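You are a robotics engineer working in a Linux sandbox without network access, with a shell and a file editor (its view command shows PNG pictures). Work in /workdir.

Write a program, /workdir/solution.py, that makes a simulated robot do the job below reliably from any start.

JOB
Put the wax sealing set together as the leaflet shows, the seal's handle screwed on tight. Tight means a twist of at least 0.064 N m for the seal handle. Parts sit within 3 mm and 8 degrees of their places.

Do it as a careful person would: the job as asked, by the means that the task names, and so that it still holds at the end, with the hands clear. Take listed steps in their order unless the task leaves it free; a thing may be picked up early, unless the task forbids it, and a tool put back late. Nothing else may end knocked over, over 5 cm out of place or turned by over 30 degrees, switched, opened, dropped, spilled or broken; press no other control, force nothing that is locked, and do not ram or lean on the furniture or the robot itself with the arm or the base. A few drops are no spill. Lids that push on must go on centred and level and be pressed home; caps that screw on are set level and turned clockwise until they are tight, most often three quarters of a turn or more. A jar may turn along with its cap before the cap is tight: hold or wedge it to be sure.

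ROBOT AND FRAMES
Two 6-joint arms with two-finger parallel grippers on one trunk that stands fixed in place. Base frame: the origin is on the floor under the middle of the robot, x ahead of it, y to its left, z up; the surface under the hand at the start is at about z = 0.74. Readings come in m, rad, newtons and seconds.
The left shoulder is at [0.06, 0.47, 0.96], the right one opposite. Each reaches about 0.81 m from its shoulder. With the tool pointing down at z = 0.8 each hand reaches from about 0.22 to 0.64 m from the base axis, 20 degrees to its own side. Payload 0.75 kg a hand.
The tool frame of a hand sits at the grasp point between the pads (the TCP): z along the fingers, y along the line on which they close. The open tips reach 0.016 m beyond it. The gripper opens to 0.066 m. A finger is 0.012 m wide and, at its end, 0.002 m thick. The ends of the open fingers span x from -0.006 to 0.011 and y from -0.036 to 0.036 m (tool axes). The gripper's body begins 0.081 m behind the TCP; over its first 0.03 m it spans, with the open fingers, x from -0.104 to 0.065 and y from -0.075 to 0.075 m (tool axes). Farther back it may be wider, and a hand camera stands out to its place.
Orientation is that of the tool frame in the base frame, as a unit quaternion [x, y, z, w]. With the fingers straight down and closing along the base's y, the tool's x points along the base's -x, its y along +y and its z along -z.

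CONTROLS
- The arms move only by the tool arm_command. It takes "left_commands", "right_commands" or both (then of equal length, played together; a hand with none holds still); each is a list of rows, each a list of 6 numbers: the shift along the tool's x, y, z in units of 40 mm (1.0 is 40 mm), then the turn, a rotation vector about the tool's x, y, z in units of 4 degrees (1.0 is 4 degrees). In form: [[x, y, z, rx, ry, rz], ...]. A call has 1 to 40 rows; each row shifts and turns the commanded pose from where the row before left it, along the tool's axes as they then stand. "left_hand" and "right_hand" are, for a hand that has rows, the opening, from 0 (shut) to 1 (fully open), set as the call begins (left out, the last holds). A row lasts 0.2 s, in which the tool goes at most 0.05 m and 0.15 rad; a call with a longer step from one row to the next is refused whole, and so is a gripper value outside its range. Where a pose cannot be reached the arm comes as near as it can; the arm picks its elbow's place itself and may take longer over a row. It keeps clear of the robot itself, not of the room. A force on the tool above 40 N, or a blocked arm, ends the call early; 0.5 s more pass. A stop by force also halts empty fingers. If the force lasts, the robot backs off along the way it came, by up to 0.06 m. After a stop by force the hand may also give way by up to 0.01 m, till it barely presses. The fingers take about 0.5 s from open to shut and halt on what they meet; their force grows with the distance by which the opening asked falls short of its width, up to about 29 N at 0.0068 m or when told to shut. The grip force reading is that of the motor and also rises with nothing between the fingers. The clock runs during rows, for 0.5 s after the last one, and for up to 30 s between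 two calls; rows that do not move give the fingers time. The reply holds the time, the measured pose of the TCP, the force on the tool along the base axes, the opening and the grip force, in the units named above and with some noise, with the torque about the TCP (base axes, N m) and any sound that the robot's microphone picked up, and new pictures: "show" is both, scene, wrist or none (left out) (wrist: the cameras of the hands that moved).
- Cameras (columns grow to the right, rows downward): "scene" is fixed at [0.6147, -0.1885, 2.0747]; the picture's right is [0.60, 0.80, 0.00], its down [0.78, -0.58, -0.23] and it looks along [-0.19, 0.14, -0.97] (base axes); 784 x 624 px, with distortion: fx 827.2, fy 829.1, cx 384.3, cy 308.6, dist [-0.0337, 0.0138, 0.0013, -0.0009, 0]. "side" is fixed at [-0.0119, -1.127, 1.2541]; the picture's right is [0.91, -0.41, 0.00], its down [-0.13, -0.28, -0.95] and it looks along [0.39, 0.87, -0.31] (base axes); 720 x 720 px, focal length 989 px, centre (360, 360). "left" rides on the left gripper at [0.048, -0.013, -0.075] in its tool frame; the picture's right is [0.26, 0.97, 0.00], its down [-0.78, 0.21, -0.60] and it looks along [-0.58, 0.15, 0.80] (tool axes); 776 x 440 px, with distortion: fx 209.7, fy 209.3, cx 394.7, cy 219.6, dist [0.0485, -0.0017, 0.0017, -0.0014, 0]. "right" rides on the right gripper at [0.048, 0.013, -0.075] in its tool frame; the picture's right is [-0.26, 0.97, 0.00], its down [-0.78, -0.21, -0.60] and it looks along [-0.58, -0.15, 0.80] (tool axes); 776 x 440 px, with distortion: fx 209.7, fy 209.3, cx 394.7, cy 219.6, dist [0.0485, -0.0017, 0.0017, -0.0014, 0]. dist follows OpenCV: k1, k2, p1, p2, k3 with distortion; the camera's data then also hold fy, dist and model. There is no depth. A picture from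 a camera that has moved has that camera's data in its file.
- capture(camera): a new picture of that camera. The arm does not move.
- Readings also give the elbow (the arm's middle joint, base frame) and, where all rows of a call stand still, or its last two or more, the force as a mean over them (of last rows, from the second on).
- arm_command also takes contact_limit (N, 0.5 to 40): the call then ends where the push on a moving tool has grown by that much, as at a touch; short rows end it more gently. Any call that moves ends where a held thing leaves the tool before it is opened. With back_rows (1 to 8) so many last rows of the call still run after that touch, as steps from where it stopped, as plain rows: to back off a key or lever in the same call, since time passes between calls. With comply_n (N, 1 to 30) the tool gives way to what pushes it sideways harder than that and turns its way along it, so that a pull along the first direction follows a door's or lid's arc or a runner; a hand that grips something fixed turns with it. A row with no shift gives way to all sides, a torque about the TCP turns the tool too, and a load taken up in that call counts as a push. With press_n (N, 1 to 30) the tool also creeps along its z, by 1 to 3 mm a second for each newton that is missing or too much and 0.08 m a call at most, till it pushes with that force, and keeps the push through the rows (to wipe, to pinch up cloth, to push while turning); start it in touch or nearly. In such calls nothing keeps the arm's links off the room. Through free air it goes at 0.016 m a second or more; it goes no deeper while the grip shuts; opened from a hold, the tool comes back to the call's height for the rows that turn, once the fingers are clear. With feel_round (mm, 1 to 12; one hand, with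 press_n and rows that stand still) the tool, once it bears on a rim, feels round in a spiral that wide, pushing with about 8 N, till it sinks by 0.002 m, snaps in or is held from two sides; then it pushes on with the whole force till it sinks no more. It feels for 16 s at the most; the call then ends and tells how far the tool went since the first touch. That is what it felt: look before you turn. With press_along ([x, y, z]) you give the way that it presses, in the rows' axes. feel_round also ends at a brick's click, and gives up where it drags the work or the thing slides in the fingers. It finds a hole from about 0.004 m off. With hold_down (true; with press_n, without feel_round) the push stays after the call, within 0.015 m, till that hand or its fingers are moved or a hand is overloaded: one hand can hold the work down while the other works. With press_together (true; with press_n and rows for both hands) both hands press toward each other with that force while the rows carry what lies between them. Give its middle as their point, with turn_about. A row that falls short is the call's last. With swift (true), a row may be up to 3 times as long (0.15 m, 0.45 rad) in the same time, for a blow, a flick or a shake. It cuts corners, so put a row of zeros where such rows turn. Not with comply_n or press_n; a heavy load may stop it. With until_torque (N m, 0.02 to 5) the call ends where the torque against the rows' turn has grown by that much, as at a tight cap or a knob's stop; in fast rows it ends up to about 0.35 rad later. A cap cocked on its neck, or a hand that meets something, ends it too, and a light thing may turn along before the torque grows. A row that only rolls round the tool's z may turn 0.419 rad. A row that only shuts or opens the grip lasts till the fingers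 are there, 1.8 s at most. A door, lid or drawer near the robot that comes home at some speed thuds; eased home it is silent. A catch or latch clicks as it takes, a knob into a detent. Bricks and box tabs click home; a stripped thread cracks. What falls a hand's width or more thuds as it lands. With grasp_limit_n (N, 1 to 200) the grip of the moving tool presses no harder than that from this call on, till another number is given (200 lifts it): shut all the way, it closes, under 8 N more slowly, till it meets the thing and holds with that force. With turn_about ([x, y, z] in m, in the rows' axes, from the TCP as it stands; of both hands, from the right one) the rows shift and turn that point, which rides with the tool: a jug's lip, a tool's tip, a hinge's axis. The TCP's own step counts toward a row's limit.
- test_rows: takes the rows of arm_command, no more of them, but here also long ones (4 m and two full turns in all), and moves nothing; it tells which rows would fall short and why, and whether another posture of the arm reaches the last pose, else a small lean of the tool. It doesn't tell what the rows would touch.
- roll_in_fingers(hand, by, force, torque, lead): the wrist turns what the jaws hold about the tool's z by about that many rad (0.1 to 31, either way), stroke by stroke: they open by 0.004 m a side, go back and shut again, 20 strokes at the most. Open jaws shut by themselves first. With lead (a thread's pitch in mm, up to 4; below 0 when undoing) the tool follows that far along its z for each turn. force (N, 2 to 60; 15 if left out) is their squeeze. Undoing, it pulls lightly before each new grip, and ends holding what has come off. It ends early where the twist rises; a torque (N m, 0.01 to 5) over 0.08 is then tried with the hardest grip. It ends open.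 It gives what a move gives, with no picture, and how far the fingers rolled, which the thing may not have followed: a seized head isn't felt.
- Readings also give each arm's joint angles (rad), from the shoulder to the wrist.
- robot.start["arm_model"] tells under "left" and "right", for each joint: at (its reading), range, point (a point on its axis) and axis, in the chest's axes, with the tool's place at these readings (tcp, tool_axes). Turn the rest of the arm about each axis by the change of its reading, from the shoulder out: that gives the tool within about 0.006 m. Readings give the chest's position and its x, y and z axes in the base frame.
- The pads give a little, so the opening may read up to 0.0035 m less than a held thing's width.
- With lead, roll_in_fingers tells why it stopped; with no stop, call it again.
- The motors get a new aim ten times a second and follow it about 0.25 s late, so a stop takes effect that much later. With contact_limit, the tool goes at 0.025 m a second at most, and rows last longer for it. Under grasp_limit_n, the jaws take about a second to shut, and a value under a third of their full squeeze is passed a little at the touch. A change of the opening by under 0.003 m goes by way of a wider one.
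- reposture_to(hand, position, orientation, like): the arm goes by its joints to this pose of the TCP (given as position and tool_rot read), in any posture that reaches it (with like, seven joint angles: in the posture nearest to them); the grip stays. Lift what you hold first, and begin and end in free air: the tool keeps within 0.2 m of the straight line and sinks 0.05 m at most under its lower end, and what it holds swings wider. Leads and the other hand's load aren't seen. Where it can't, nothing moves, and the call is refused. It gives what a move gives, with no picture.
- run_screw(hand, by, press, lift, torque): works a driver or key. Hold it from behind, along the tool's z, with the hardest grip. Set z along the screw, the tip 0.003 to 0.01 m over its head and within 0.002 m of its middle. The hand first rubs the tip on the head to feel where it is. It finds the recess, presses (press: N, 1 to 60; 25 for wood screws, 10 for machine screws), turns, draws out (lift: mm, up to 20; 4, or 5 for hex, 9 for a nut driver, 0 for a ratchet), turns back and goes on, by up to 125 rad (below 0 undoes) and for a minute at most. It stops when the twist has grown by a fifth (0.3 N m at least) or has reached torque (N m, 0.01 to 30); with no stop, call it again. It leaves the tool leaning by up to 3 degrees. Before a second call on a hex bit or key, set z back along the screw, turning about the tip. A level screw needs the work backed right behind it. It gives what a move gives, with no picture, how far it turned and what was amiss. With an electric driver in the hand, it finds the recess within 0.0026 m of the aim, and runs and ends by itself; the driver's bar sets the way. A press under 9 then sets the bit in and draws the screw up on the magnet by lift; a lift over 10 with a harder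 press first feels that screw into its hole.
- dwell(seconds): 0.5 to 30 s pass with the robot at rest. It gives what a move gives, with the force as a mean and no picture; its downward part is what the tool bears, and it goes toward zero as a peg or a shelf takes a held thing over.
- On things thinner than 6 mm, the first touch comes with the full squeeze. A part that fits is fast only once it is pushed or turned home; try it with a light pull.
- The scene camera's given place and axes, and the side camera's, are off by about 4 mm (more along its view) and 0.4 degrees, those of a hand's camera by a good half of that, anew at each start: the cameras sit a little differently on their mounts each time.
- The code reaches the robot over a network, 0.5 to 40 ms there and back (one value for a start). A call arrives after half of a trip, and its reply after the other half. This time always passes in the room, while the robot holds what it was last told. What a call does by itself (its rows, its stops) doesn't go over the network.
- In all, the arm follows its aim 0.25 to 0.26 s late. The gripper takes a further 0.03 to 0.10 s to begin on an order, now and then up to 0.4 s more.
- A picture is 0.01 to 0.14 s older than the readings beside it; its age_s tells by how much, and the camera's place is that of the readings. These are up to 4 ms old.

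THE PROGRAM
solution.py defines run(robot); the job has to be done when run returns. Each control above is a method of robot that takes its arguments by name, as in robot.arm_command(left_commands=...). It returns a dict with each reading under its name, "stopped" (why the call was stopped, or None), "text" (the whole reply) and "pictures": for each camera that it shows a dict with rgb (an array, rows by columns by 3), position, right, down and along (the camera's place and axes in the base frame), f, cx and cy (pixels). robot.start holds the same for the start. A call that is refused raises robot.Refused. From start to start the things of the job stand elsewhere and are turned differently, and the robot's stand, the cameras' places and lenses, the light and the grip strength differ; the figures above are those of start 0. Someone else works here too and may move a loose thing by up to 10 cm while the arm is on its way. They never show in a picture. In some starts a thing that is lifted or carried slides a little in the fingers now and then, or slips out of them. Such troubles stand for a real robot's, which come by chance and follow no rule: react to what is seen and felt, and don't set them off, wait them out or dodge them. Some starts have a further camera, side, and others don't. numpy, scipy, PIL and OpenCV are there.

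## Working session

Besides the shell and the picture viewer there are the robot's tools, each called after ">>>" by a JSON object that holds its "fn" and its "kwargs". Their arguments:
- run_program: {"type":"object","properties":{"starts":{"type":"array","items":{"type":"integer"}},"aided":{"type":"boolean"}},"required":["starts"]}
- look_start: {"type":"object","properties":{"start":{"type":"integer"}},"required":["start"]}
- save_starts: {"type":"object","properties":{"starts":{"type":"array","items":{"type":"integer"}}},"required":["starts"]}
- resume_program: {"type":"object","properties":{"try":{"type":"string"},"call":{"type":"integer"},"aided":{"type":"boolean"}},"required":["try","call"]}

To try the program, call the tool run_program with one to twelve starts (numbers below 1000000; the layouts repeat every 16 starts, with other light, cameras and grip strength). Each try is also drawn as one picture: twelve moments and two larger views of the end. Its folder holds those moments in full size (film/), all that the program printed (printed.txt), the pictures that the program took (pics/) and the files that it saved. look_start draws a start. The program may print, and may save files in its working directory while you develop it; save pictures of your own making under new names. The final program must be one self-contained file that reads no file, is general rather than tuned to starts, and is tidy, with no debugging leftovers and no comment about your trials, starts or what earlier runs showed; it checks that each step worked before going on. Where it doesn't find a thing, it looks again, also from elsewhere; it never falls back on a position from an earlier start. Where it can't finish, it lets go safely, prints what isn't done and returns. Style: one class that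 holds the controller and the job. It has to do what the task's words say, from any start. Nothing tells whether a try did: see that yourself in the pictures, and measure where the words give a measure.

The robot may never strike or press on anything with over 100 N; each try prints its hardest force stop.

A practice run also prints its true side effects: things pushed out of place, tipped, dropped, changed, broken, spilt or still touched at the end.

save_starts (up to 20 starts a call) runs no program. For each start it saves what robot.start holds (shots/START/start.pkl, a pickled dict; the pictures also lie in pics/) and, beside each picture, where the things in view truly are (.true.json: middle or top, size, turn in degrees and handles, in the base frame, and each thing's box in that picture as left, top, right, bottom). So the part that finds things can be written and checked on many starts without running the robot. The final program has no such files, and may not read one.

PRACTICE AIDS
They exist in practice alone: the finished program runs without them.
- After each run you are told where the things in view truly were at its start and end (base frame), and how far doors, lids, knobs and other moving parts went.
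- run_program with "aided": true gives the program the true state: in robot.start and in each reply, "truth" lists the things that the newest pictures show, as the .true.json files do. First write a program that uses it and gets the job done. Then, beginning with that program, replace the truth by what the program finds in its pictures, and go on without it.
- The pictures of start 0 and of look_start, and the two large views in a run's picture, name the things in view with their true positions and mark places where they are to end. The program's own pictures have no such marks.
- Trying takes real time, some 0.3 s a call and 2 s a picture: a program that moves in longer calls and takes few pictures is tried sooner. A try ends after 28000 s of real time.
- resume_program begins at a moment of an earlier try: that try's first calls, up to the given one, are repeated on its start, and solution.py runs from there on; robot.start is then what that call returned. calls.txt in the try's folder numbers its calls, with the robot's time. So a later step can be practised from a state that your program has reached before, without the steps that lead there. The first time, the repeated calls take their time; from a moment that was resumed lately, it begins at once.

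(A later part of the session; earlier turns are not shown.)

```bash
cd /workdir; ls; wc -l src/*.py; cat mk.sh; cat src/a_geo.py src/a_scene.py
```

```text
__pycache__
bias.py
brief.py
calib.py
dev.py
ed.py
exp
fr.py
kin.py
mk.sh
old
pics
runs
shares.py
shots
snap.py
solution.py
src
start0
t1.py
t10.py
t11.py
t12.py
t13.py
t14.py
t15.py
t16.py
t17.py
t2.py
t3.py
t4.py
t5.py
t6.py
t7.py
t8.py
t9.py
tools.py
v
  514 src/a_geo.py
  100 src/a_scene.py
  207 src/b_belief.py
  177 src/c_move.py
  119 src/d_find.py
  165 src/e_hand.py
  186 src/f_job.py
 1468 total
#!/bin/sh
cd /workdir; cat src/*.py exp/truth.py exp/log.py "$@" > solution.py; python -m py_compile solution.py
"""Puts the wax sealing set together: tealight, pillars, ring, spoon, seal head, seal handle.

The program keeps one belief (an extended Kalman filter) about the arms' joint errors, the cameras'
mounts and the pose of every part. Each picture corrects it by matching the parts' edges, and every
grasp and every placing is steered by that belief and checked in a new picture.
"""
from itertools import product
from types import SimpleNamespace

import cv2
import numpy as np
from scipy.spatial import cKDTree
from scipy.spatial.transform import Rotation

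MM, DEG = 1e-3, np.pi / 180
UP = np.array([0.0, 0.0, 1.0])
TABLE, LEAFLET_LEAN = 0.74, 26 * DEG


# ------------------------------------------------------------------ rigid motions

def rot(vector):
    return cv2.Rodrigues(np.array(vector, float))[0]


def rotvec(matrix):
    return Rotation.from_matrix(matrix).as_rotvec()


def pose(position=(0, 0, 0), axes=None):
    T = np.eye(4)
    T[:3, 3] = position
    if axes is not None:
        T[:3, :3] = axes
    return T


def flat(x, y, z, yaw=0.0):
    return pose((x, y, z), rot((0, 0, yaw)))


def inv(T):
    return pose(-T[:3, :3].T @ T[:3, 3], T[:3, :3].T)


def apply(T, points):
    return np.asarray(points, float) @ T[:3, :3].T + T[:3, 3]


def nudge(T, step):
    """T shifted by step[:3] and turned about its own origin by step[3:], both in the outer axes."""
    return pose(T[:3, 3] + step[:3], rot(step[3:]) @ T[:3, :3])


def gap(A, B):
    """The step that nudges A to B."""
    return np.r_[B[:3, 3] - A[:3, 3], rotvec(B[:3, :3] @ A[:3, :3].T)]


def raised(T, height):
    return pose(T[:3, 3] + height * UP, T[:3, :3])


def yaw_of(T):
    return np.arctan2(T[1, 0], T[0, 0])


def tilt_of(T):
    return np.arccos(np.clip(T[..., 2, 2], -1, 1))


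def wrap(angle, period=2 * np.pi):
    return (angle + period / 2) % period - period / 2


def norm(v):
    return np.linalg.norm(v, axis=-1)


def unit(v):
    return v / np.maximum(norm(v), 1e-12)[..., None]


def heading(angle):
    return np.stack([np.cos(angle), np.sin(angle), np.zeros_like(angle, float)], -1)


def circle(radius, height, count=8):
    return radius * heading((np.arange(count) + 0.5) * 2 * np.pi / count) + height * UP


def lever(point):
    """Turns a small motion given at the origin into the same motion given at point."""
    A = np.eye(6)
    A[:3, 3:] = np.cross(point, np.eye(3))
    return A


def spread(shift, turn):
    """Variances of a pose from its doubt in mm and degrees (one number or three for each)."""
    return np.diag(np.r_[np.ones(3) * shift * MM, np.ones(3) * turn * DEG] ** 2)


# ------------------------------------------------------------------ solids and their edges

def edge_rows(points, tangents, one, other, sharp):
    """Edge samples as rows of point, tangent, the normals of the two faces, and whether they form a crease."""
    return np.stack(np.broadcast_arrays(points, tangents, one, other, np.full(3, float(sharp))), 1)


def lathe(profile, at=(0, 0, 0), axes=None, hole=False, bands=(), unseen=()):
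    """A solid of revolution, or a round hole, from (radius, height) pairs in mm, bottom first."""
    r, z = np.array(profile, float).T * MM
    frame = pose(np.array(at) * MM, axes)
    back = inv(frame)
    walls = unit(np.c_[np.diff(z), -np.diff(r)]) * (-1 if hole else 1)
    faces = np.vstack([[0, 1 if hole else -1], walls, [0, 1]])
    rims = [np.zeros((0, 5, 3))]
    for i in set(range(len(r))) - set(unseen):
        out = heading(np.linspace(0, 2 * np.pi, max(16, int(2 * np.pi * r[i] / MM)), endpoint=False))
        one, other = ((m[0] * out + m[1] * UP) @ frame[:3, :3].T for m in faces[i:i + 2])
        rims.append(edge_rows(apply(frame, r[i] * out + z[i] * UP), np.cross(UP, out) @ frame[:3, :3].T,
                              one, other, faces[i] @ faces[i + 1] < 0.75 or i in bands))
    heights = np.zeros(0) if hole else np.arange(z[0] + MM / 2, z[-1], MM)
    radii, slopes = np.interp(heights, z, r), walls[np.searchsorted(z, heights) - 1]

    def depth(points):
        p = apply(back, points)
        side = np.interp(p[..., 2], z, r) - np.hypot(p[..., 0], p[..., 1])
        return np.minimum(np.minimum(side, z[-1] - p[..., 2] + hole), p[..., 2] - z[0])

    def flanks(eye):
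        eye = apply(back, eye)
        cosine = (radii - slopes[:, 1] / slopes[:, 0] * (eye[2] - heights)) / (np.hypot(*eye[:2]) + 1e-9)
        for side in (-1, 1):
            out = heading(np.arctan2(eye[1], eye[0]) + side * np.arccos(np.clip(cosine, -1, 1)))
            rows = np.stack([radii[:, None] * out + heights[:, None] * UP - back[:3, 3],
                             slopes[:, :1] * UP - slopes[:, 1:] * out, out], 1)
            yield rows[np.abs(cosine) < 0.97] @ frame[:3, :3].T

    sides = [apply(frame, circle(radius, height)) for radius, height in zip(radii[4::7], heights[4::7])]
    return SimpleNamespace(hole=hole, depth=depth, rims=np.concatenate(rims), flanks=flanks, sides=sides)


def slab(size, at=(0, 0, 0), radius=0.0, hole=False):
    """A box, or a pocket, with its upright edges rounded; sizes in mm, at is the middle of its base."""
    half, height, at, radius = np.array(size[:2]) / 2 * MM, size[2] * MM, np.array(at) * MM, radius * MM
    arc = np.linspace(0, np.pi / 2, 7) if radius else [0.0]
    corners = np.array([at + np.r_[(half - radius) * sign, 0] + radius * heading(a + k * np.pi / 2)
                        for k, sign in enumerate([(1, 1), (-1, 1), (-1, -1), (1, -1)]) for a in arc])
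    sides = np.roll(corners, -1, 0) - corners
    walls = unit(np.cross(sides, UP)) * (-1 if hole else 1)

    def line(start, along, one, other, sharp=True):
        count = max(1, round(norm(along) / MM))
        return edge_rows(start + (np.arange(count)[:, None] + 0.5) / count * along, unit(along), one, other, sharp)

    rims = [line(c, s, w, UP if hole else -UP) for c, s, w in zip(corners, sides, walls)]
    rims += [line(c + height * UP, s, w, UP) for c, s, w in zip(corners, sides, walls)]
    if not hole:
        rims += [line(c, height * UP, walls[i], walls[i - 1], not radius) for i, c in enumerate(corners)]

    def depth(points):
        p = points - at
        x, y = (np.abs(p[..., k]) - half[k] + radius for k in (0, 1))
        side = radius - np.hypot(np.maximum(x, 0), np.maximum(y, 0)) - np.minimum(np.maximum(x, y), 0)
        return np.minimum(np.minimum(side, height - p[..., 2] + hole), p[..., 2])

    return SimpleNamespace(hole=hole, depth=depth, rims=np.concatenate(rims), flanks=lambda eye: (), sides=[])


def shape(*pieces):
    """Solids less holes, with the box round them all and points on their skin."""
    rims = np.concatenate([piece.rims for piece in pieces])
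    body = SimpleNamespace(pieces=pieces, rims=rims, low=rims[:, 0].min(0) - MM, high=rims[:, 0].max(0) + MM)
    top = np.array(list(product(*(np.arange(body.low[k], body.high[k], 5 * MM) for k in (0, 1)), [body.high[2] - MM])))
    sides = [points for piece in pieces for points in piece.sides]
    body.skin = np.concatenate([rims[::4, 0], top[depth_in(body, top) > -0.5 * MM], *sides])
    return body


def depth_in(body, points):
    """About how far the points lie inside a shape; below 0 outside."""
    depth = np.max([piece.depth(points) for piece in body.pieces if not piece.hole], 0)
    for piece in body.pieces:
        if piece.hole:
            depth = np.minimum(depth, -piece.depth(points))
    return depth


def hidden_by(body, points, eye):
    """Which points a shape hides from eye (all in the shape's frame)."""
    ray = unit(eye - points) + 1e-9
    a, b = (body.low - points) / ray, (body.high - points) / ray
    near = np.maximum(np.minimum(a, b).max(1), 0.3 * MM)
    far = np.minimum(np.maximum(a, b).min(1), norm(eye - points))
    hidden = far > near
    if hidden.any():
        t = near[hidden, None] + (far - near)[hidden, None] * np.linspace(0, 1, 20) ** 1.5
        hidden[hidden] = (depth_in(body, points[hidden, None] + t[..., None] * ray[hidden, None]) > 0.12 * MM).any(1)
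    return hidden


# ------------------------------------------------------------------ the arms

SIDES, OTHER = {"left": 1, "right": -1}, {"left": "right", "right": "left"}
UPPER_ARM, FOREARM, HAND = np.array([0.05955, 0, 0.3]), 0.3, 0.1997
LOW, HIGH = np.array([-2.9, -1.75, 0.55, -2.9, 0.2, -2.9]), np.array([2.9, 1.18, 3.0, 2.9, 2.1, 2.9])
SAG, FRICTION = np.array([0, -16, 7, 0, -7, 0]) * 1e-3, np.array([1.5, 19, 2.5, 1, 1.5, 1.5]) * 1e-3
STIFFNESS = np.array([43, 265, 227, 20, 70, 10])
JAW, TIP = 0.066, np.array([2.8, 0, 16.5]) * MM
MOUNTS = {"left": pose(np.array([47.7, -12.6, -75.2]) * MM, rot(np.array([-31.15, -23.96, 72.42]) * DEG)),
          "right": pose(np.array([47.7, 12.6, -75.2]) * MM, rot(np.array([-25.65, -33.38, 100.8]) * DEG))}
FINGER = np.array([[(7.7, 0, 16.6), (7.7, 2.6, 16.5), (-2, 2.6, 16.5), (-2, 0, 16.6)],
                   [(17.6, 4.5, -32), (17.6, 23, -32), (-19.5, 23, -32), (-19.5, 4.8, -32)],
                   [(23, 5, -42), (24, 28, -42), (-23, 28, -42), (-23, 5.8, -42)],
                   [(24, 6, -72), (24, 34, -72), (-30, 34, -60), (-30, 7, -60)]]) * MM
HOUSING = np.array([list(product(x, y, z)) for x, y, z in [
    ((-30, 30), (-75, 75), (-130, -72)), ((30, 65), (-36, 36), (-120, -72)), ((-112, -30), (-32, 32), (-145, -81))]]) * MM
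FINGER_EDGES = np.array([[(7.95, 3.2, 15), (13.6, 14.8, -12.6)], [(-3, 0.33, 13.9), (-21.7, 5.4, -38.3)]]) * MM


def shoulder(hand):
    return np.array([0.06, 0.47 * SIDES[hand], 0.96])


def forward(hand, q):
    """The tool's pose at these joint angles, a point on each joint's axis, and the axes."""
    roll, pitch = -SIDES[hand] * UP, np.array([0.0, 1.0, 0.0])
    links = (0 * UP, UPPER_ARM, FOREARM * UP, 0 * UP, 0 * UP, HAND * UP)
    R, p, points, axes = np.eye(3), shoulder(hand), [], []
    for axis, angle, link in zip((roll, pitch, pitch, roll, pitch, roll), q, links):
        points.append(p)
        axes.append(R @ axis)
        R = R @ rot(axis * angle)
        p = p + R @ link
    return pose(p, R), np.array(points), np.array(axes)


def jacobian(hand, q, point):
    """How the tool moves at a point (base frame) with each joint."""
    _, points, axes = forward(hand, q)
    return np.c_[np.cross(axes, point - points), axes].T


def backward(hand, T):
    """The joint angles for poses of the tool, elbow up; the arm is stretched where it falls short."""
    x, y, z = np.moveaxis(T[..., :3, 3] - HAND * T[..., :3, 2] - shoulder(hand), -1, 0)
    upper, crank = norm(UPPER_ARM), np.arctan2(UPPER_ARM[0], UPPER_ARM[2])
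    bend = np.arccos(np.clip((x * x + y * y + z * z - upper ** 2 - FOREARM ** 2) / (2 * upper * FOREARM), -1, 1))
    swing = np.arctan2(y, x)
    lift = np.arctan2(np.hypot(x, y), z) - np.arctan2(FOREARM * np.sin(bend), upper + FOREARM * np.cos(bend))
    out, sine, cosine = heading(swing), np.sin(lift + bend)[..., None], np.cos(lift + bend)[..., None]
    M = np.stack([cosine * out - sine * UP, np.cross(UP, out), sine * out + cosine * UP], -2) @ T[..., :3, :3]
    s = -SIDES[hand]
    return np.stack([s * swing, lift - crank, bend + crank, s * np.arctan2(M[..., 1, 2], M[..., 0, 2]),
                     tilt_of(M), s * np.arctan2(M[..., 2, 1], -M[..., 2, 0])], -1)


def bearing(hand, point):
    """The azimuth of a point as seen from a shoulder."""
    return np.arctan2(*(point - shoulder(hand))[1::-1])


def pointing(tip, azimuth, lean):
    """The tool's pose with the fingertips at tip, leaning toward azimuth, closing along a level line."""
    R = rot((0, 0, azimuth)) @ rot((0, np.pi - lean, 0))
    return pose(np.asarray(tip) - R @ TIP, R)


def both_fingers(points, width):
    """Points of one finger, given from its inner face, on both fingers at this opening."""
    return np.array([(points + [0, width / 2, 0]) * [1, side, 1] for side in (1, -1)])


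def depth_in_hand(points, width):
    """About how far points (tool frame) lie inside the hand; below 0 outside."""
    x, y, z = points[:, 0], np.abs(points[:, 1]) - width / 2, points[:, 2]
    front, back, inner, outer = (np.interp(-z, -FINGER[:, 0, 2], FINGER[:, corner, axis])
                                 for corner, axis in ((0, 0), (2, 0), (0, 1), (1, 1)))
    depths = [np.min([front - x, x - back, y - inner, 0.9 * (outer - y), FINGER[0, 0, 2] - z], 0)]
    return np.max(depths + [np.minimum(points - box[0], box[-1] - points).min(1) for box in HOUSING], 0)


# ------------------------------------------------------------------ the parts

STOVE, POCKET = np.array([-36, 0, 0]), np.array([54, 0, 0])
HOLES = 31 * heading(np.array([90, 210, 330]) * DEG)
RACK_HOLES = np.array([pose((x * MM, 0, 4.7 * MM)) for x in (-69, -23, 23, 69)])
PILLARS = ("pillar 1", "pillar 2", "pillar 3")
SHAPES = {
    "board": shape(slab((170, 92, 14), radius=10.3), lathe([(19.6, 11.3), (19.6, 14)], STOVE, hole=True),
                   slab((25, 25, 3.6), POCKET + 10.4 * UP, hole=True),
                   *(lathe([(4, 6), (4, 14)], STOVE + at, hole=True, unseen=[0]) for at in HOLES)),
    "rack": shape(slab((180, 50, 11.7))),
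    "tealight": shape(lathe([(18.7, 0), (18.7, 15)])),
    **dict.fromkeys(PILLARS, shape(lathe([(2.9, 0), (3.9, 1.8), (3.9, 7)], unseen=[2]), lathe([(6, 7), (6, 49)]),
                                   lathe([(3.9, 49), (3.9, 54.2), (2.9, 56)], unseen=[0]))),
    "ring": shape(lathe([(42, 0), (42, 9.7)]), lathe([(17, 0), (17, 9.7)], hole=True),
                  *(lathe([(4.4, 0), (4.4, 9.7)], at, hole=True) for at in HOLES)),
    "spoon": shape(lathe([(20.9, -1.8), (20.9, 0)]), lathe([(10, -14), (16, -1.8)], unseen=[1]),
                   lathe([(14.8, -1), (14.8, 0)], hole=True, unseen=[0]), slab((24.5, 5.7, 1.8), (32.9, 0, -1.8)),
                   lathe([(3.5, 0), (5.7, 7), (5.7, 55.3)], (44.9, 0, 0.3), rot((0, 88 * DEG, 0)))),
    "head": shape(slab((23.8, 23.8, 12)), lathe([(2, 12), (2, 20.6)], unseen=[0])),
    "handle": shape(lathe([(7, 0), (7, 13.3), (6.3, 23.5), (11.6, 41.2), (11.85, 56.7), (8.9, 63.8)], bands=[1])),
}


def grips(pinch, width, azimuths=range(0, 360, 15), aside=(0,), rolls=(0,), cost=0.0):
    """Ways to take a part (mm, degrees), each as the tool's pose on it, the part's width there and a cost.

    pinch: where the fingertips take it; azimuths, aside, rolls: how the hand may face, stand off and roll.
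    """
    return [(pointing((pinch + off * heading((azimuth + 90) * DEG) + 2 * np.sin(2 * lean) * UP) * MM, azimuth * DEG, lean)
             @ pose(TIP) @ pose(axes=rot((roll * DEG, 0, 0))) @ pose(-TIP), width * MM, cost)
< truncated lines 365-396 >
...y mask of what hides the room."""
    u, _, v = np.linalg.svd(np.column_stack([picture["right"], picture["down"], picture["along"]]))
    rgb = np.asarray(picture["rgb"])
    return SimpleNamespace(
        rgb=rgb, size=np.array(rgb.shape[1::-1]), given=pose(picture["position"], u @ v),
        focal=np.array([picture["f"], picture.get("fy", picture["f"])]),
        centre=np.array([picture["cx"], picture["cy"]]), dist=np.array(picture.get("dist", np.zeros(5)), float),
        tones=cv2.GaussianBlur(rgb.astype(np.float32), (0, 0), 0.6), masked=np.zeros(rgb.shape[:2], np.uint8),
        maps={})


def project(view, points):
    """Pixels of points given in the camera's frame."""
    z = np.maximum(points[..., 2], 1e-3)
    x, y = np.clip(points[..., 0] / z, -3, 3), np.clip(points[..., 1] / z, -3, 3)
    k1, k2, p1, p2, k3 = view.dist
    r = x * x + y * y
    gain = 1 + r * (k1 + r * (k2 + r * k3))
    return np.stack([x * gain + 2 * p1 * x * y + p2 * (r + 2 * x * x),
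                     y * gain + 2 * p2 * x * y + p1 * (r + 2 * y * y)], -1) * view.focal + view.centre


def shows(view, pixels):
    index = np.clip(np.rint(pixels), 0, view.size - 1).astype(int)
    return ((pixels > 3) & (pixels < view.size - 4)).all(-1) & (view.masked[index[..., 1], index[..., 0]] == 0)


def mask_hull(view, points, margin):
    hull = cv2.convexHull(np.rint(project(view, points.reshape(-1, 3))).astype(np.int32))
    cv2.fillConvexPoly(view.masked, hull, 1)
    cv2.polylines(view.masked, [hull], True, 1, 2 * margin + 1)


def outline(view, body, T, others=()):
    """The edges that the view shows of a shape at T (camera frame), as rows of point, tangent, outward."""
    eye = inv(T)[:3, 3]
    stride = max(1, round(2.4 * norm(eye - (body.low + body.high) / 2) / view.focal[0] / MM))
    rims = body.rims[::stride]
    one, other = (((eye - rims[:, 0]) * rims[:, k]).sum(1) > 0 for k in (2, 3))
    border = one != other
    edge = border | (one & other & (rims[:, 4, 0] > 0))
    rows = np.stack([rims[:, 0], rims[:, 1], (rims[:, 2] + rims[:, 3]) * border[:, None]], 1)[edge]
    rows = np.concatenate([rows] + [f[::stride] for piece in body.pieces for f in piece.flanks(eye)])
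    seen = apply(T, rows[:, 0])
    rows = rows[(seen[:, 2] > 0.02) & shows(view, project(view, seen))]
    for blocker, U in [(body, T), *others]:
        back = inv(U)
        rows = rows[~hidden_by(blocker, apply(back @ T, rows[:, 0]), back[:3, 3])]
    if len(rows) < 2:
        return rows
    pixels, normals = edge_pixels(view, T, rows)
    a, b = cKDTree(pixels).query_pairs(3.2, output_type="ndarray").T
    aside = np.abs(((pixels[a] - pixels[b]) * normals[a]).sum(1))
    behind = np.abs(((rows[a, 0] - rows[b, 0]) * unit(eye - rows[a, 0])).sum(1))
    twins = (np.abs((normals[a] * normals[b]).sum(1)) > 0.9) & ((aside > 0.6) | (behind > 2 * stride * MM))
    blurred = np.r_[a[twins], b[twins]]
    return np.delete(rows, blurred[norm(rows[blurred, 2]) == 0], 0)


def edge_pixels(view, T, rows):
    """Where edge rows fall in the picture, and their normals there, pointing out of the shape."""
    pixels, ahead, out = (project(view, apply(T, rows[:, 0] + step * 1e-4)) for step in (0, rows[:, 1], rows[:, 2]))
    normals = unit(ahead - pixels)[:, ::-1] * [1, -1]
    return pixels, normals * np.where(((out - pixels) * normals).sum(1) < 0, -1, 1)[:, None]


def find_edges(view, pixels, normals, reach):
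    """For each pixel the offset of the likeliest edge along its normal, and that edge's strength."""
    offsets = np.arange(-reach - 1, reach + 1.01, 0.5)
    profile = 0
    for side in (-0.7, 0.7):
        at = (pixels + side * normals[:, ::-1] * [1, -1])[:, None] + normals[:, None] * offsets[:, None]
        profile = profile + cv2.remap(view.tones, at.astype(np.float32), None, cv2.INTER_CUBIC,
                                      borderMode=cv2.BORDER_REPLICATE) / 2
    scale = 2 * np.sqrt(np.maximum(profile.mean(1, keepdims=True), 0) + 8)
    strength = norm((profile[:, 2:] - profile[:, :-2]) / scale)
    middle = strength[:, 1:-1]
    peak = (middle >= strength[:, :-2]) & (middle > strength[:, 2:])
    best = (peak * np.sqrt(middle) * np.exp(-0.5 * (offsets[2:-2] / (0.6 * reach)) ** 2)).argmax(1)
    index = np.arange(len(pixels))
    a, b, c = (strength[index, best + k] for k in range(3))
    return offsets[best + 2] + np.clip(0.25 * (c - a) / np.maximum(2 * b - a - c, 1e-6), -0.25, 0.25), b * peak[index, best]


def edge_maps(view, blur):
    """How much each pixel looks like an edge, as a vector at twice the angle of the edge's normal."""
    if not view.maps:
        roots = np.sqrt(view.tones + 8)
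        dx, dy = cv2.Sobel(roots, -1, 1, 0, scale=1 / 8), cv2.Sobel(roots, -1, 0, 1, scale=1 / 8)
        xx, xy, yy = (cv2.transform(a * b, np.ones((1, 3))) for a, b in ((dx, dx), (dx, dy), (dy, dy)))
        strength = np.sqrt(xx + yy) + 1e-6
        gain = strength / (strength + 0.35) / (cv2.magnitude(xx - yy, 2 * xy) + 1e-6)
        gain *= np.minimum(strength / cv2.dilate(strength, np.ones((3, 3))), 1) ** 2 * (view.masked == 0)
        view.maps[0] = np.dstack([(xx - yy) * gain, 2 * xy * gain])
    if blur not in view.maps:
        view.maps[blur] = cv2.GaussianBlur(view.maps[0], (0, 0), blur) * (1 + blur)
    return view.maps[blur]


def edge_scores(view, poses, rows, blur):
    """How well the edge rows fit the picture at each of many poses (camera frame)."""
    turn, shift = poses[:, :3, :3].transpose(0, 2, 1), poses[:, None, :3, 3]
    pixels = project(view, rows[:, 0] @ turn + shift)
    x, y = np.moveaxis(unit(project(view, (rows[:, 0] + 1e-4 * rows[:, 1]) @ turn + shift) - pixels), -1, 0)
    found = cv2.remap(edge_maps(view, blur), pixels.astype(np.float32), None, cv2.INTER_LINEAR)
    return np.maximum(found[..., 0] * (y * y - x * x) - found[..., 1] * 2 * x * y, -0.05).mean(1)


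def nudged_poses(T, steps):
    poses = np.tile(T, (len(steps), 1, 1))
    poses[:, :3, :3] = Rotation.from_rotvec(steps[:, 3:]).as_matrix() @ T[:3, :3]
    poses[:, :3, 3] += steps[:, :3]
    return poses


def search_edges(view, T, rows, doubt, pixels, rng):
    """The step from T, drawn by its doubt (that many pixels wide), at which the edge rows fit best."""
    rows = rows[::max(1, len(rows) // 70)]
    root = np.linalg.cholesky(doubt)
    best, width, count = np.zeros((1, 6)), 1.2, int(np.clip(250 * pixels, 400, 3000))
    while True:
        draws = np.r_[best, best[rng.integers(len(best), size=count)] + width * rng.normal(size=(count, 6))]
        blur = int(np.clip(round(width * pixels / 3), 1, 3))
        scores = edge_scores(view, nudged_poses(T, draws @ root.T), rows, blur) - 0.002 * (draws ** 2).sum(1)
        best = draws[np.argsort(-scores)[:12]]
        if width * pixels < 1.0:
            return root @ best[0]
        width, count = width * 0.45, max(400, count * 2 // 3)


def pixel_slopes(view, T, rows, normals):
    """How far each edge row moves along its normal in the picture for a step of T."""
    points = apply(T, rows[:, 0])
    slopes = np.column_stack([((project(view, points + step) - project(view, points)) * normals).sum(1) / 1e-5
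                              for step in np.eye(3) * 1e-5])
    return np.c_[slopes, np.cross(points - T[:3, 3], slopes)]


def fit_edges(view, T, rows, doubt, step):
    """Refines the step from T; gives it, the picture's information on it, and the share of edges found."""
    prior = np.zeros((7, 7))
    prior[:6, :6], prior[6, 6] = np.linalg.inv(doubt), 1 / 0.25 ** 2
    guess, border = np.r_[step, 0.0], norm(rows[:, 2]) > 0
    for reach in (3, 2, 1.5):
        U = nudge(T, guess[:6])
        pixels, normals = edge_pixels(view, U, rows)
        slopes = np.c_[pixel_slopes(view, U, rows, normals), border]
        offsets, strength = find_edges(view, pixels, normals, reach)
        wanted = offsets + slopes[:, :6] @ guess[:6]
        trust = np.clip(strength / 0.25 - 0.6, 0, 1) / (0.3 ** 2 * max(2, len(rows) / 40))
        for _ in range(3):
            misses = wanted - slopes @ guess
            weights = trust / (1 + (misses / (reach / 3)) ** 2) ** 2
            information = slopes.T @ (slopes * weights[:, None])
            guess = np.linalg.solve(information + prior, slopes.T @ (weights * wanted))
    swell = information[:6, 6]
    return (guess[:6], information[:6, :6] - np.outer(swell, swell) / (information[6, 6] + prior[6, 6]),
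            np.mean((np.abs(misses) < 0.8) & (strength > 0.25)))


def locate(view, T, rows, doubt, rng):
    """Finds edge rows near the pose T (camera frame): the pose, the information on it, the share of edges."""
    doubt = doubt + spread(0.1, 0.1)
    slopes = pixel_slopes(view, T, rows, edge_pixels(view, T, rows)[1])
    pixels = np.sqrt(np.mean((slopes @ doubt * slopes).sum(1)))
    step = search_edges(view, T, rows, doubt, pixels, rng) if pixels > 0.9 else np.zeros(6)
    step, information, share = fit_edges(view, T, rows, doubt, step)
    return SimpleNamespace(pose=nudge(T, step), information=information, share=share)


# ------------------------------------------------------------------ the table from above

GRAIN, CORNER, EXTENT = 1.5 * MM, np.array([0.78, 0.48]), (640, 380)
DARK_WOOD, LIGHT_WOOD = [(0.22, -0.13, -0.5, 0.1, 0.09, 0.35)], [(0.19, -0.28, 0.08, 0.09, 0.1, 0.25)]
WHITE, RED = [(0.02, -0.04, 0.45, 0.08, 0.1, 0.17)], [(0.65, -0.1, -0.8, 0.25, 0.18, 0.45)]
BRASS = [(0.25, -1.0, -0.1, 0.15, 0.3, 0.55), (0.1, -0.5, 0.45, 0.15, 0.3, 0.15), *WHITE]
BARE = [(0, 0, -0.15, 0.06, 0.06, 0.4)]


def looks(tint, patches, period, *rests, gaps=()):
    """How a thing shows from above: its colour at these points, after what turn it looks the same, how it lies.

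    A tint lists log(red / green), log(blue / green) and log(green) against the table, then their tolerances.
    A rest is a height and a pitch (mm, degrees). Gaps are points at which it has another colour.
    """
    return SimpleNamespace(tint=np.array(tint), patches=np.array(patches) * MM, gaps=np.reshape(gaps, (-1, 3)) * MM,
                           period=period * DEG, rests=[pose((0, 0, z * MM), rot((0, pitch * DEG, 0))) for z, pitch in rests])


LOOKS = {
    "board": looks(DARK_WOOD, list(product((15, 30, 75), (-35, -22, 22, 35), [14])), 360, (0, 0),
                   gaps=STOVE + circle(10, 12)),
    "rack": looks(LIGHT_WOOD, list(product((-84, -46, 0, 46, 84), (-18, 18), [11.7])), 180, (0, 0)),
    "ring": looks(DARK_WOOD, circle(23, 9.7), 120, (0, 0), gaps=HOLES + 8 * UP),
    "spoon": looks(RED, circle(6, -5), 360, (15, 6.6)),
    "tealight": looks(WHITE, circle(11, 15), 0, (0, 0)),
    "handle": looks(RED, circle(5, 52), 0, (0, 0), (7, 83.5)),
    "head": looks(BRASS, circle(8, 12), 90, (0, 0)),
    **dict.fromkeys(PILLARS, looks(BRASS, [(0, 0, z) for z in range(12, 45, 8)], 0, (6, 90), (0, 0))),
}


def on_table(column, row):
    return np.stack(np.broadcast_arrays(CORNER[0] - GRAIN * row, CORNER[1] - GRAIN * column, TABLE), -1)


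def lifted(points, eye, height):
    """Where the rays from eye to these points pass that high over the table."""
    return eye + (points - eye) * (1 - height / (eye[2] - TABLE))


def overhead(view, T):
    """The view of a camera at T, redrawn as if it looked straight down, with its colours against the table's."""
    points = on_table(*np.meshgrid(*map(np.arange, EXTENT)))
    source = project(view, apply(inv(T), points)).astype(np.float32)
    cy, cx = (CORNER - T[:2, 3]) / GRAIN
    top = make_view(dict(rgb=cv2.remap(view.rgb, source, None, cv2.INTER_CUBIC), position=T[:3, 3], cx=cx, cy=cy,
                         right=(0, -1, 0), down=(-1, 0, 0), along=(0, 0, -1), f=(T[2, 3] - TABLE) / GRAIN))
    top.masked[~shows(view, source)] = 1
    colours = np.log(top.tones + 8) @ np.array([[1, 0, 0], [-1, -1, 1], [0, 1, 0]], np.float32)
    middle = (np.abs(points[..., :2] - (0.47, 0)) < (0.12, 0.3)).all(-1) & (top.masked == 0)
    top.colours = colours - np.median(colours[middle], 0)
    return top


def tinted(colours, tint):
    """How well colours fit a tint, from 0 to 1."""
    return np.max([np.exp(-0.5 * (((colours - t[:3]) / t[3:]) ** 2).sum(-1)) for t in np.array(tint, np.float32)], 0)


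def likely_places(top, name, rest):
    """The poses on the table at which a thing, resting that way, best fits the view from above."""
    look, eye, body = LOOKS[name], top.given[:3, 3], SHAPES[name]
    period = look.period if tilt_of(rest) < 0.5 else 2 * np.pi
    anchor = apply(rest, look.patches.mean(0))
    centred = pose(anchor * [-1, -1, 0]) @ rest
    reach = norm(apply(centred, body.skin)[:, :2]).max()
    half = int(reach / GRAIN / (1 - 0.07 / (eye[2] - TABLE))) + 16
    layers = [np.maximum(edge_maps(top, 1) @ np.float32(way[:2]), -0.05) for way in circle(1, 0, 12)]
    colour = tinted(top.colours, look.tint)
    layers = np.pad(layers + [0.4 * colour, -0.2 * cv2.blur(colour, (3, 3))], ((0, 0), (half, half), (half, half)))
    unmasked = SimpleNamespace(**{**vars(top), "masked": 0 * top.masked})
    best, yaws = np.zeros((2, *EXTENT[::-1]), np.float32)
    for yaw in np.linspace(0, period, int(period * reach / (3 * GRAIN)) + 1, endpoint=False):
        T = inv(top.given) @ flat(*np.clip(eye[:2], (0.4, -0.1), (0.5, 0.1)), TABLE, yaw) @ centred
        rows = outline(unmasked, body, T)
        pixels, normals = edge_pixels(top, T, rows[::len(rows) // 150 + 1])
        ways = np.floor(np.arctan2(*normals.T[::-1]) / np.pi * 12).astype(int) % 12
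        patches, gaps = (project(top, apply(T, points)) for points in (look.patches, look.gaps))
        score = 0
        for at, kinds in ((pixels, ways), (patches, [12] * len(patches)), (gaps, [13] * len(gaps))):
            at = np.clip(np.rint(at - project(top, apply(T, look.patches.mean(0)))).astype(int) + half, 0, 2 * half)
            score += sum(layers[k, y:y + EXTENT[1], x:x + EXTENT[0]] for k, (x, y) in zip(kinds, at)) / max(1, len(at))
        yaws[score > best], best = yaw, np.maximum(best, score)
    peaks = np.argwhere((best == cv2.dilate(best, np.ones((15, 15)))) & (best > 0.3))
    for row, column in peaks[np.argsort(-best[tuple(peaks.T)])[:15]]:
        yield flat(*lifted(on_table(column, row), eye, anchor[2])[:2], TABLE, yaws[row, column]) @ centred


def leaflet_foot(top, board):
    """How far ahead the leaflet stands: the first long edge across the table behind the board."""
    far, y = apply(board, SHAPES["board"].skin)[:, 0].max(), np.linspace(-0.17, 0.17, 110)
    feet, slants = np.arange(far + 0.008, far + 0.16, GRAIN), np.linspace(-0.1, 0.1, 21)
    x = feet[:, None, None] + slants[:, None] * y
    pixels = np.stack(np.broadcast_arrays(CORNER[1] - board[1, 3] - y, CORNER[0] - x), -1) / GRAIN
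    level = -cv2.remap(edge_maps(top, 1)[..., 0], pixels.reshape(-1, len(y), 2).astype(np.float32), None, cv2.INTER_LINEAR)
    lines = level.mean(1).reshape(x.shape[:2]).max(1)
    return feet[np.argmax(lines > max(0.2, 0.5 * lines.max()))]
```

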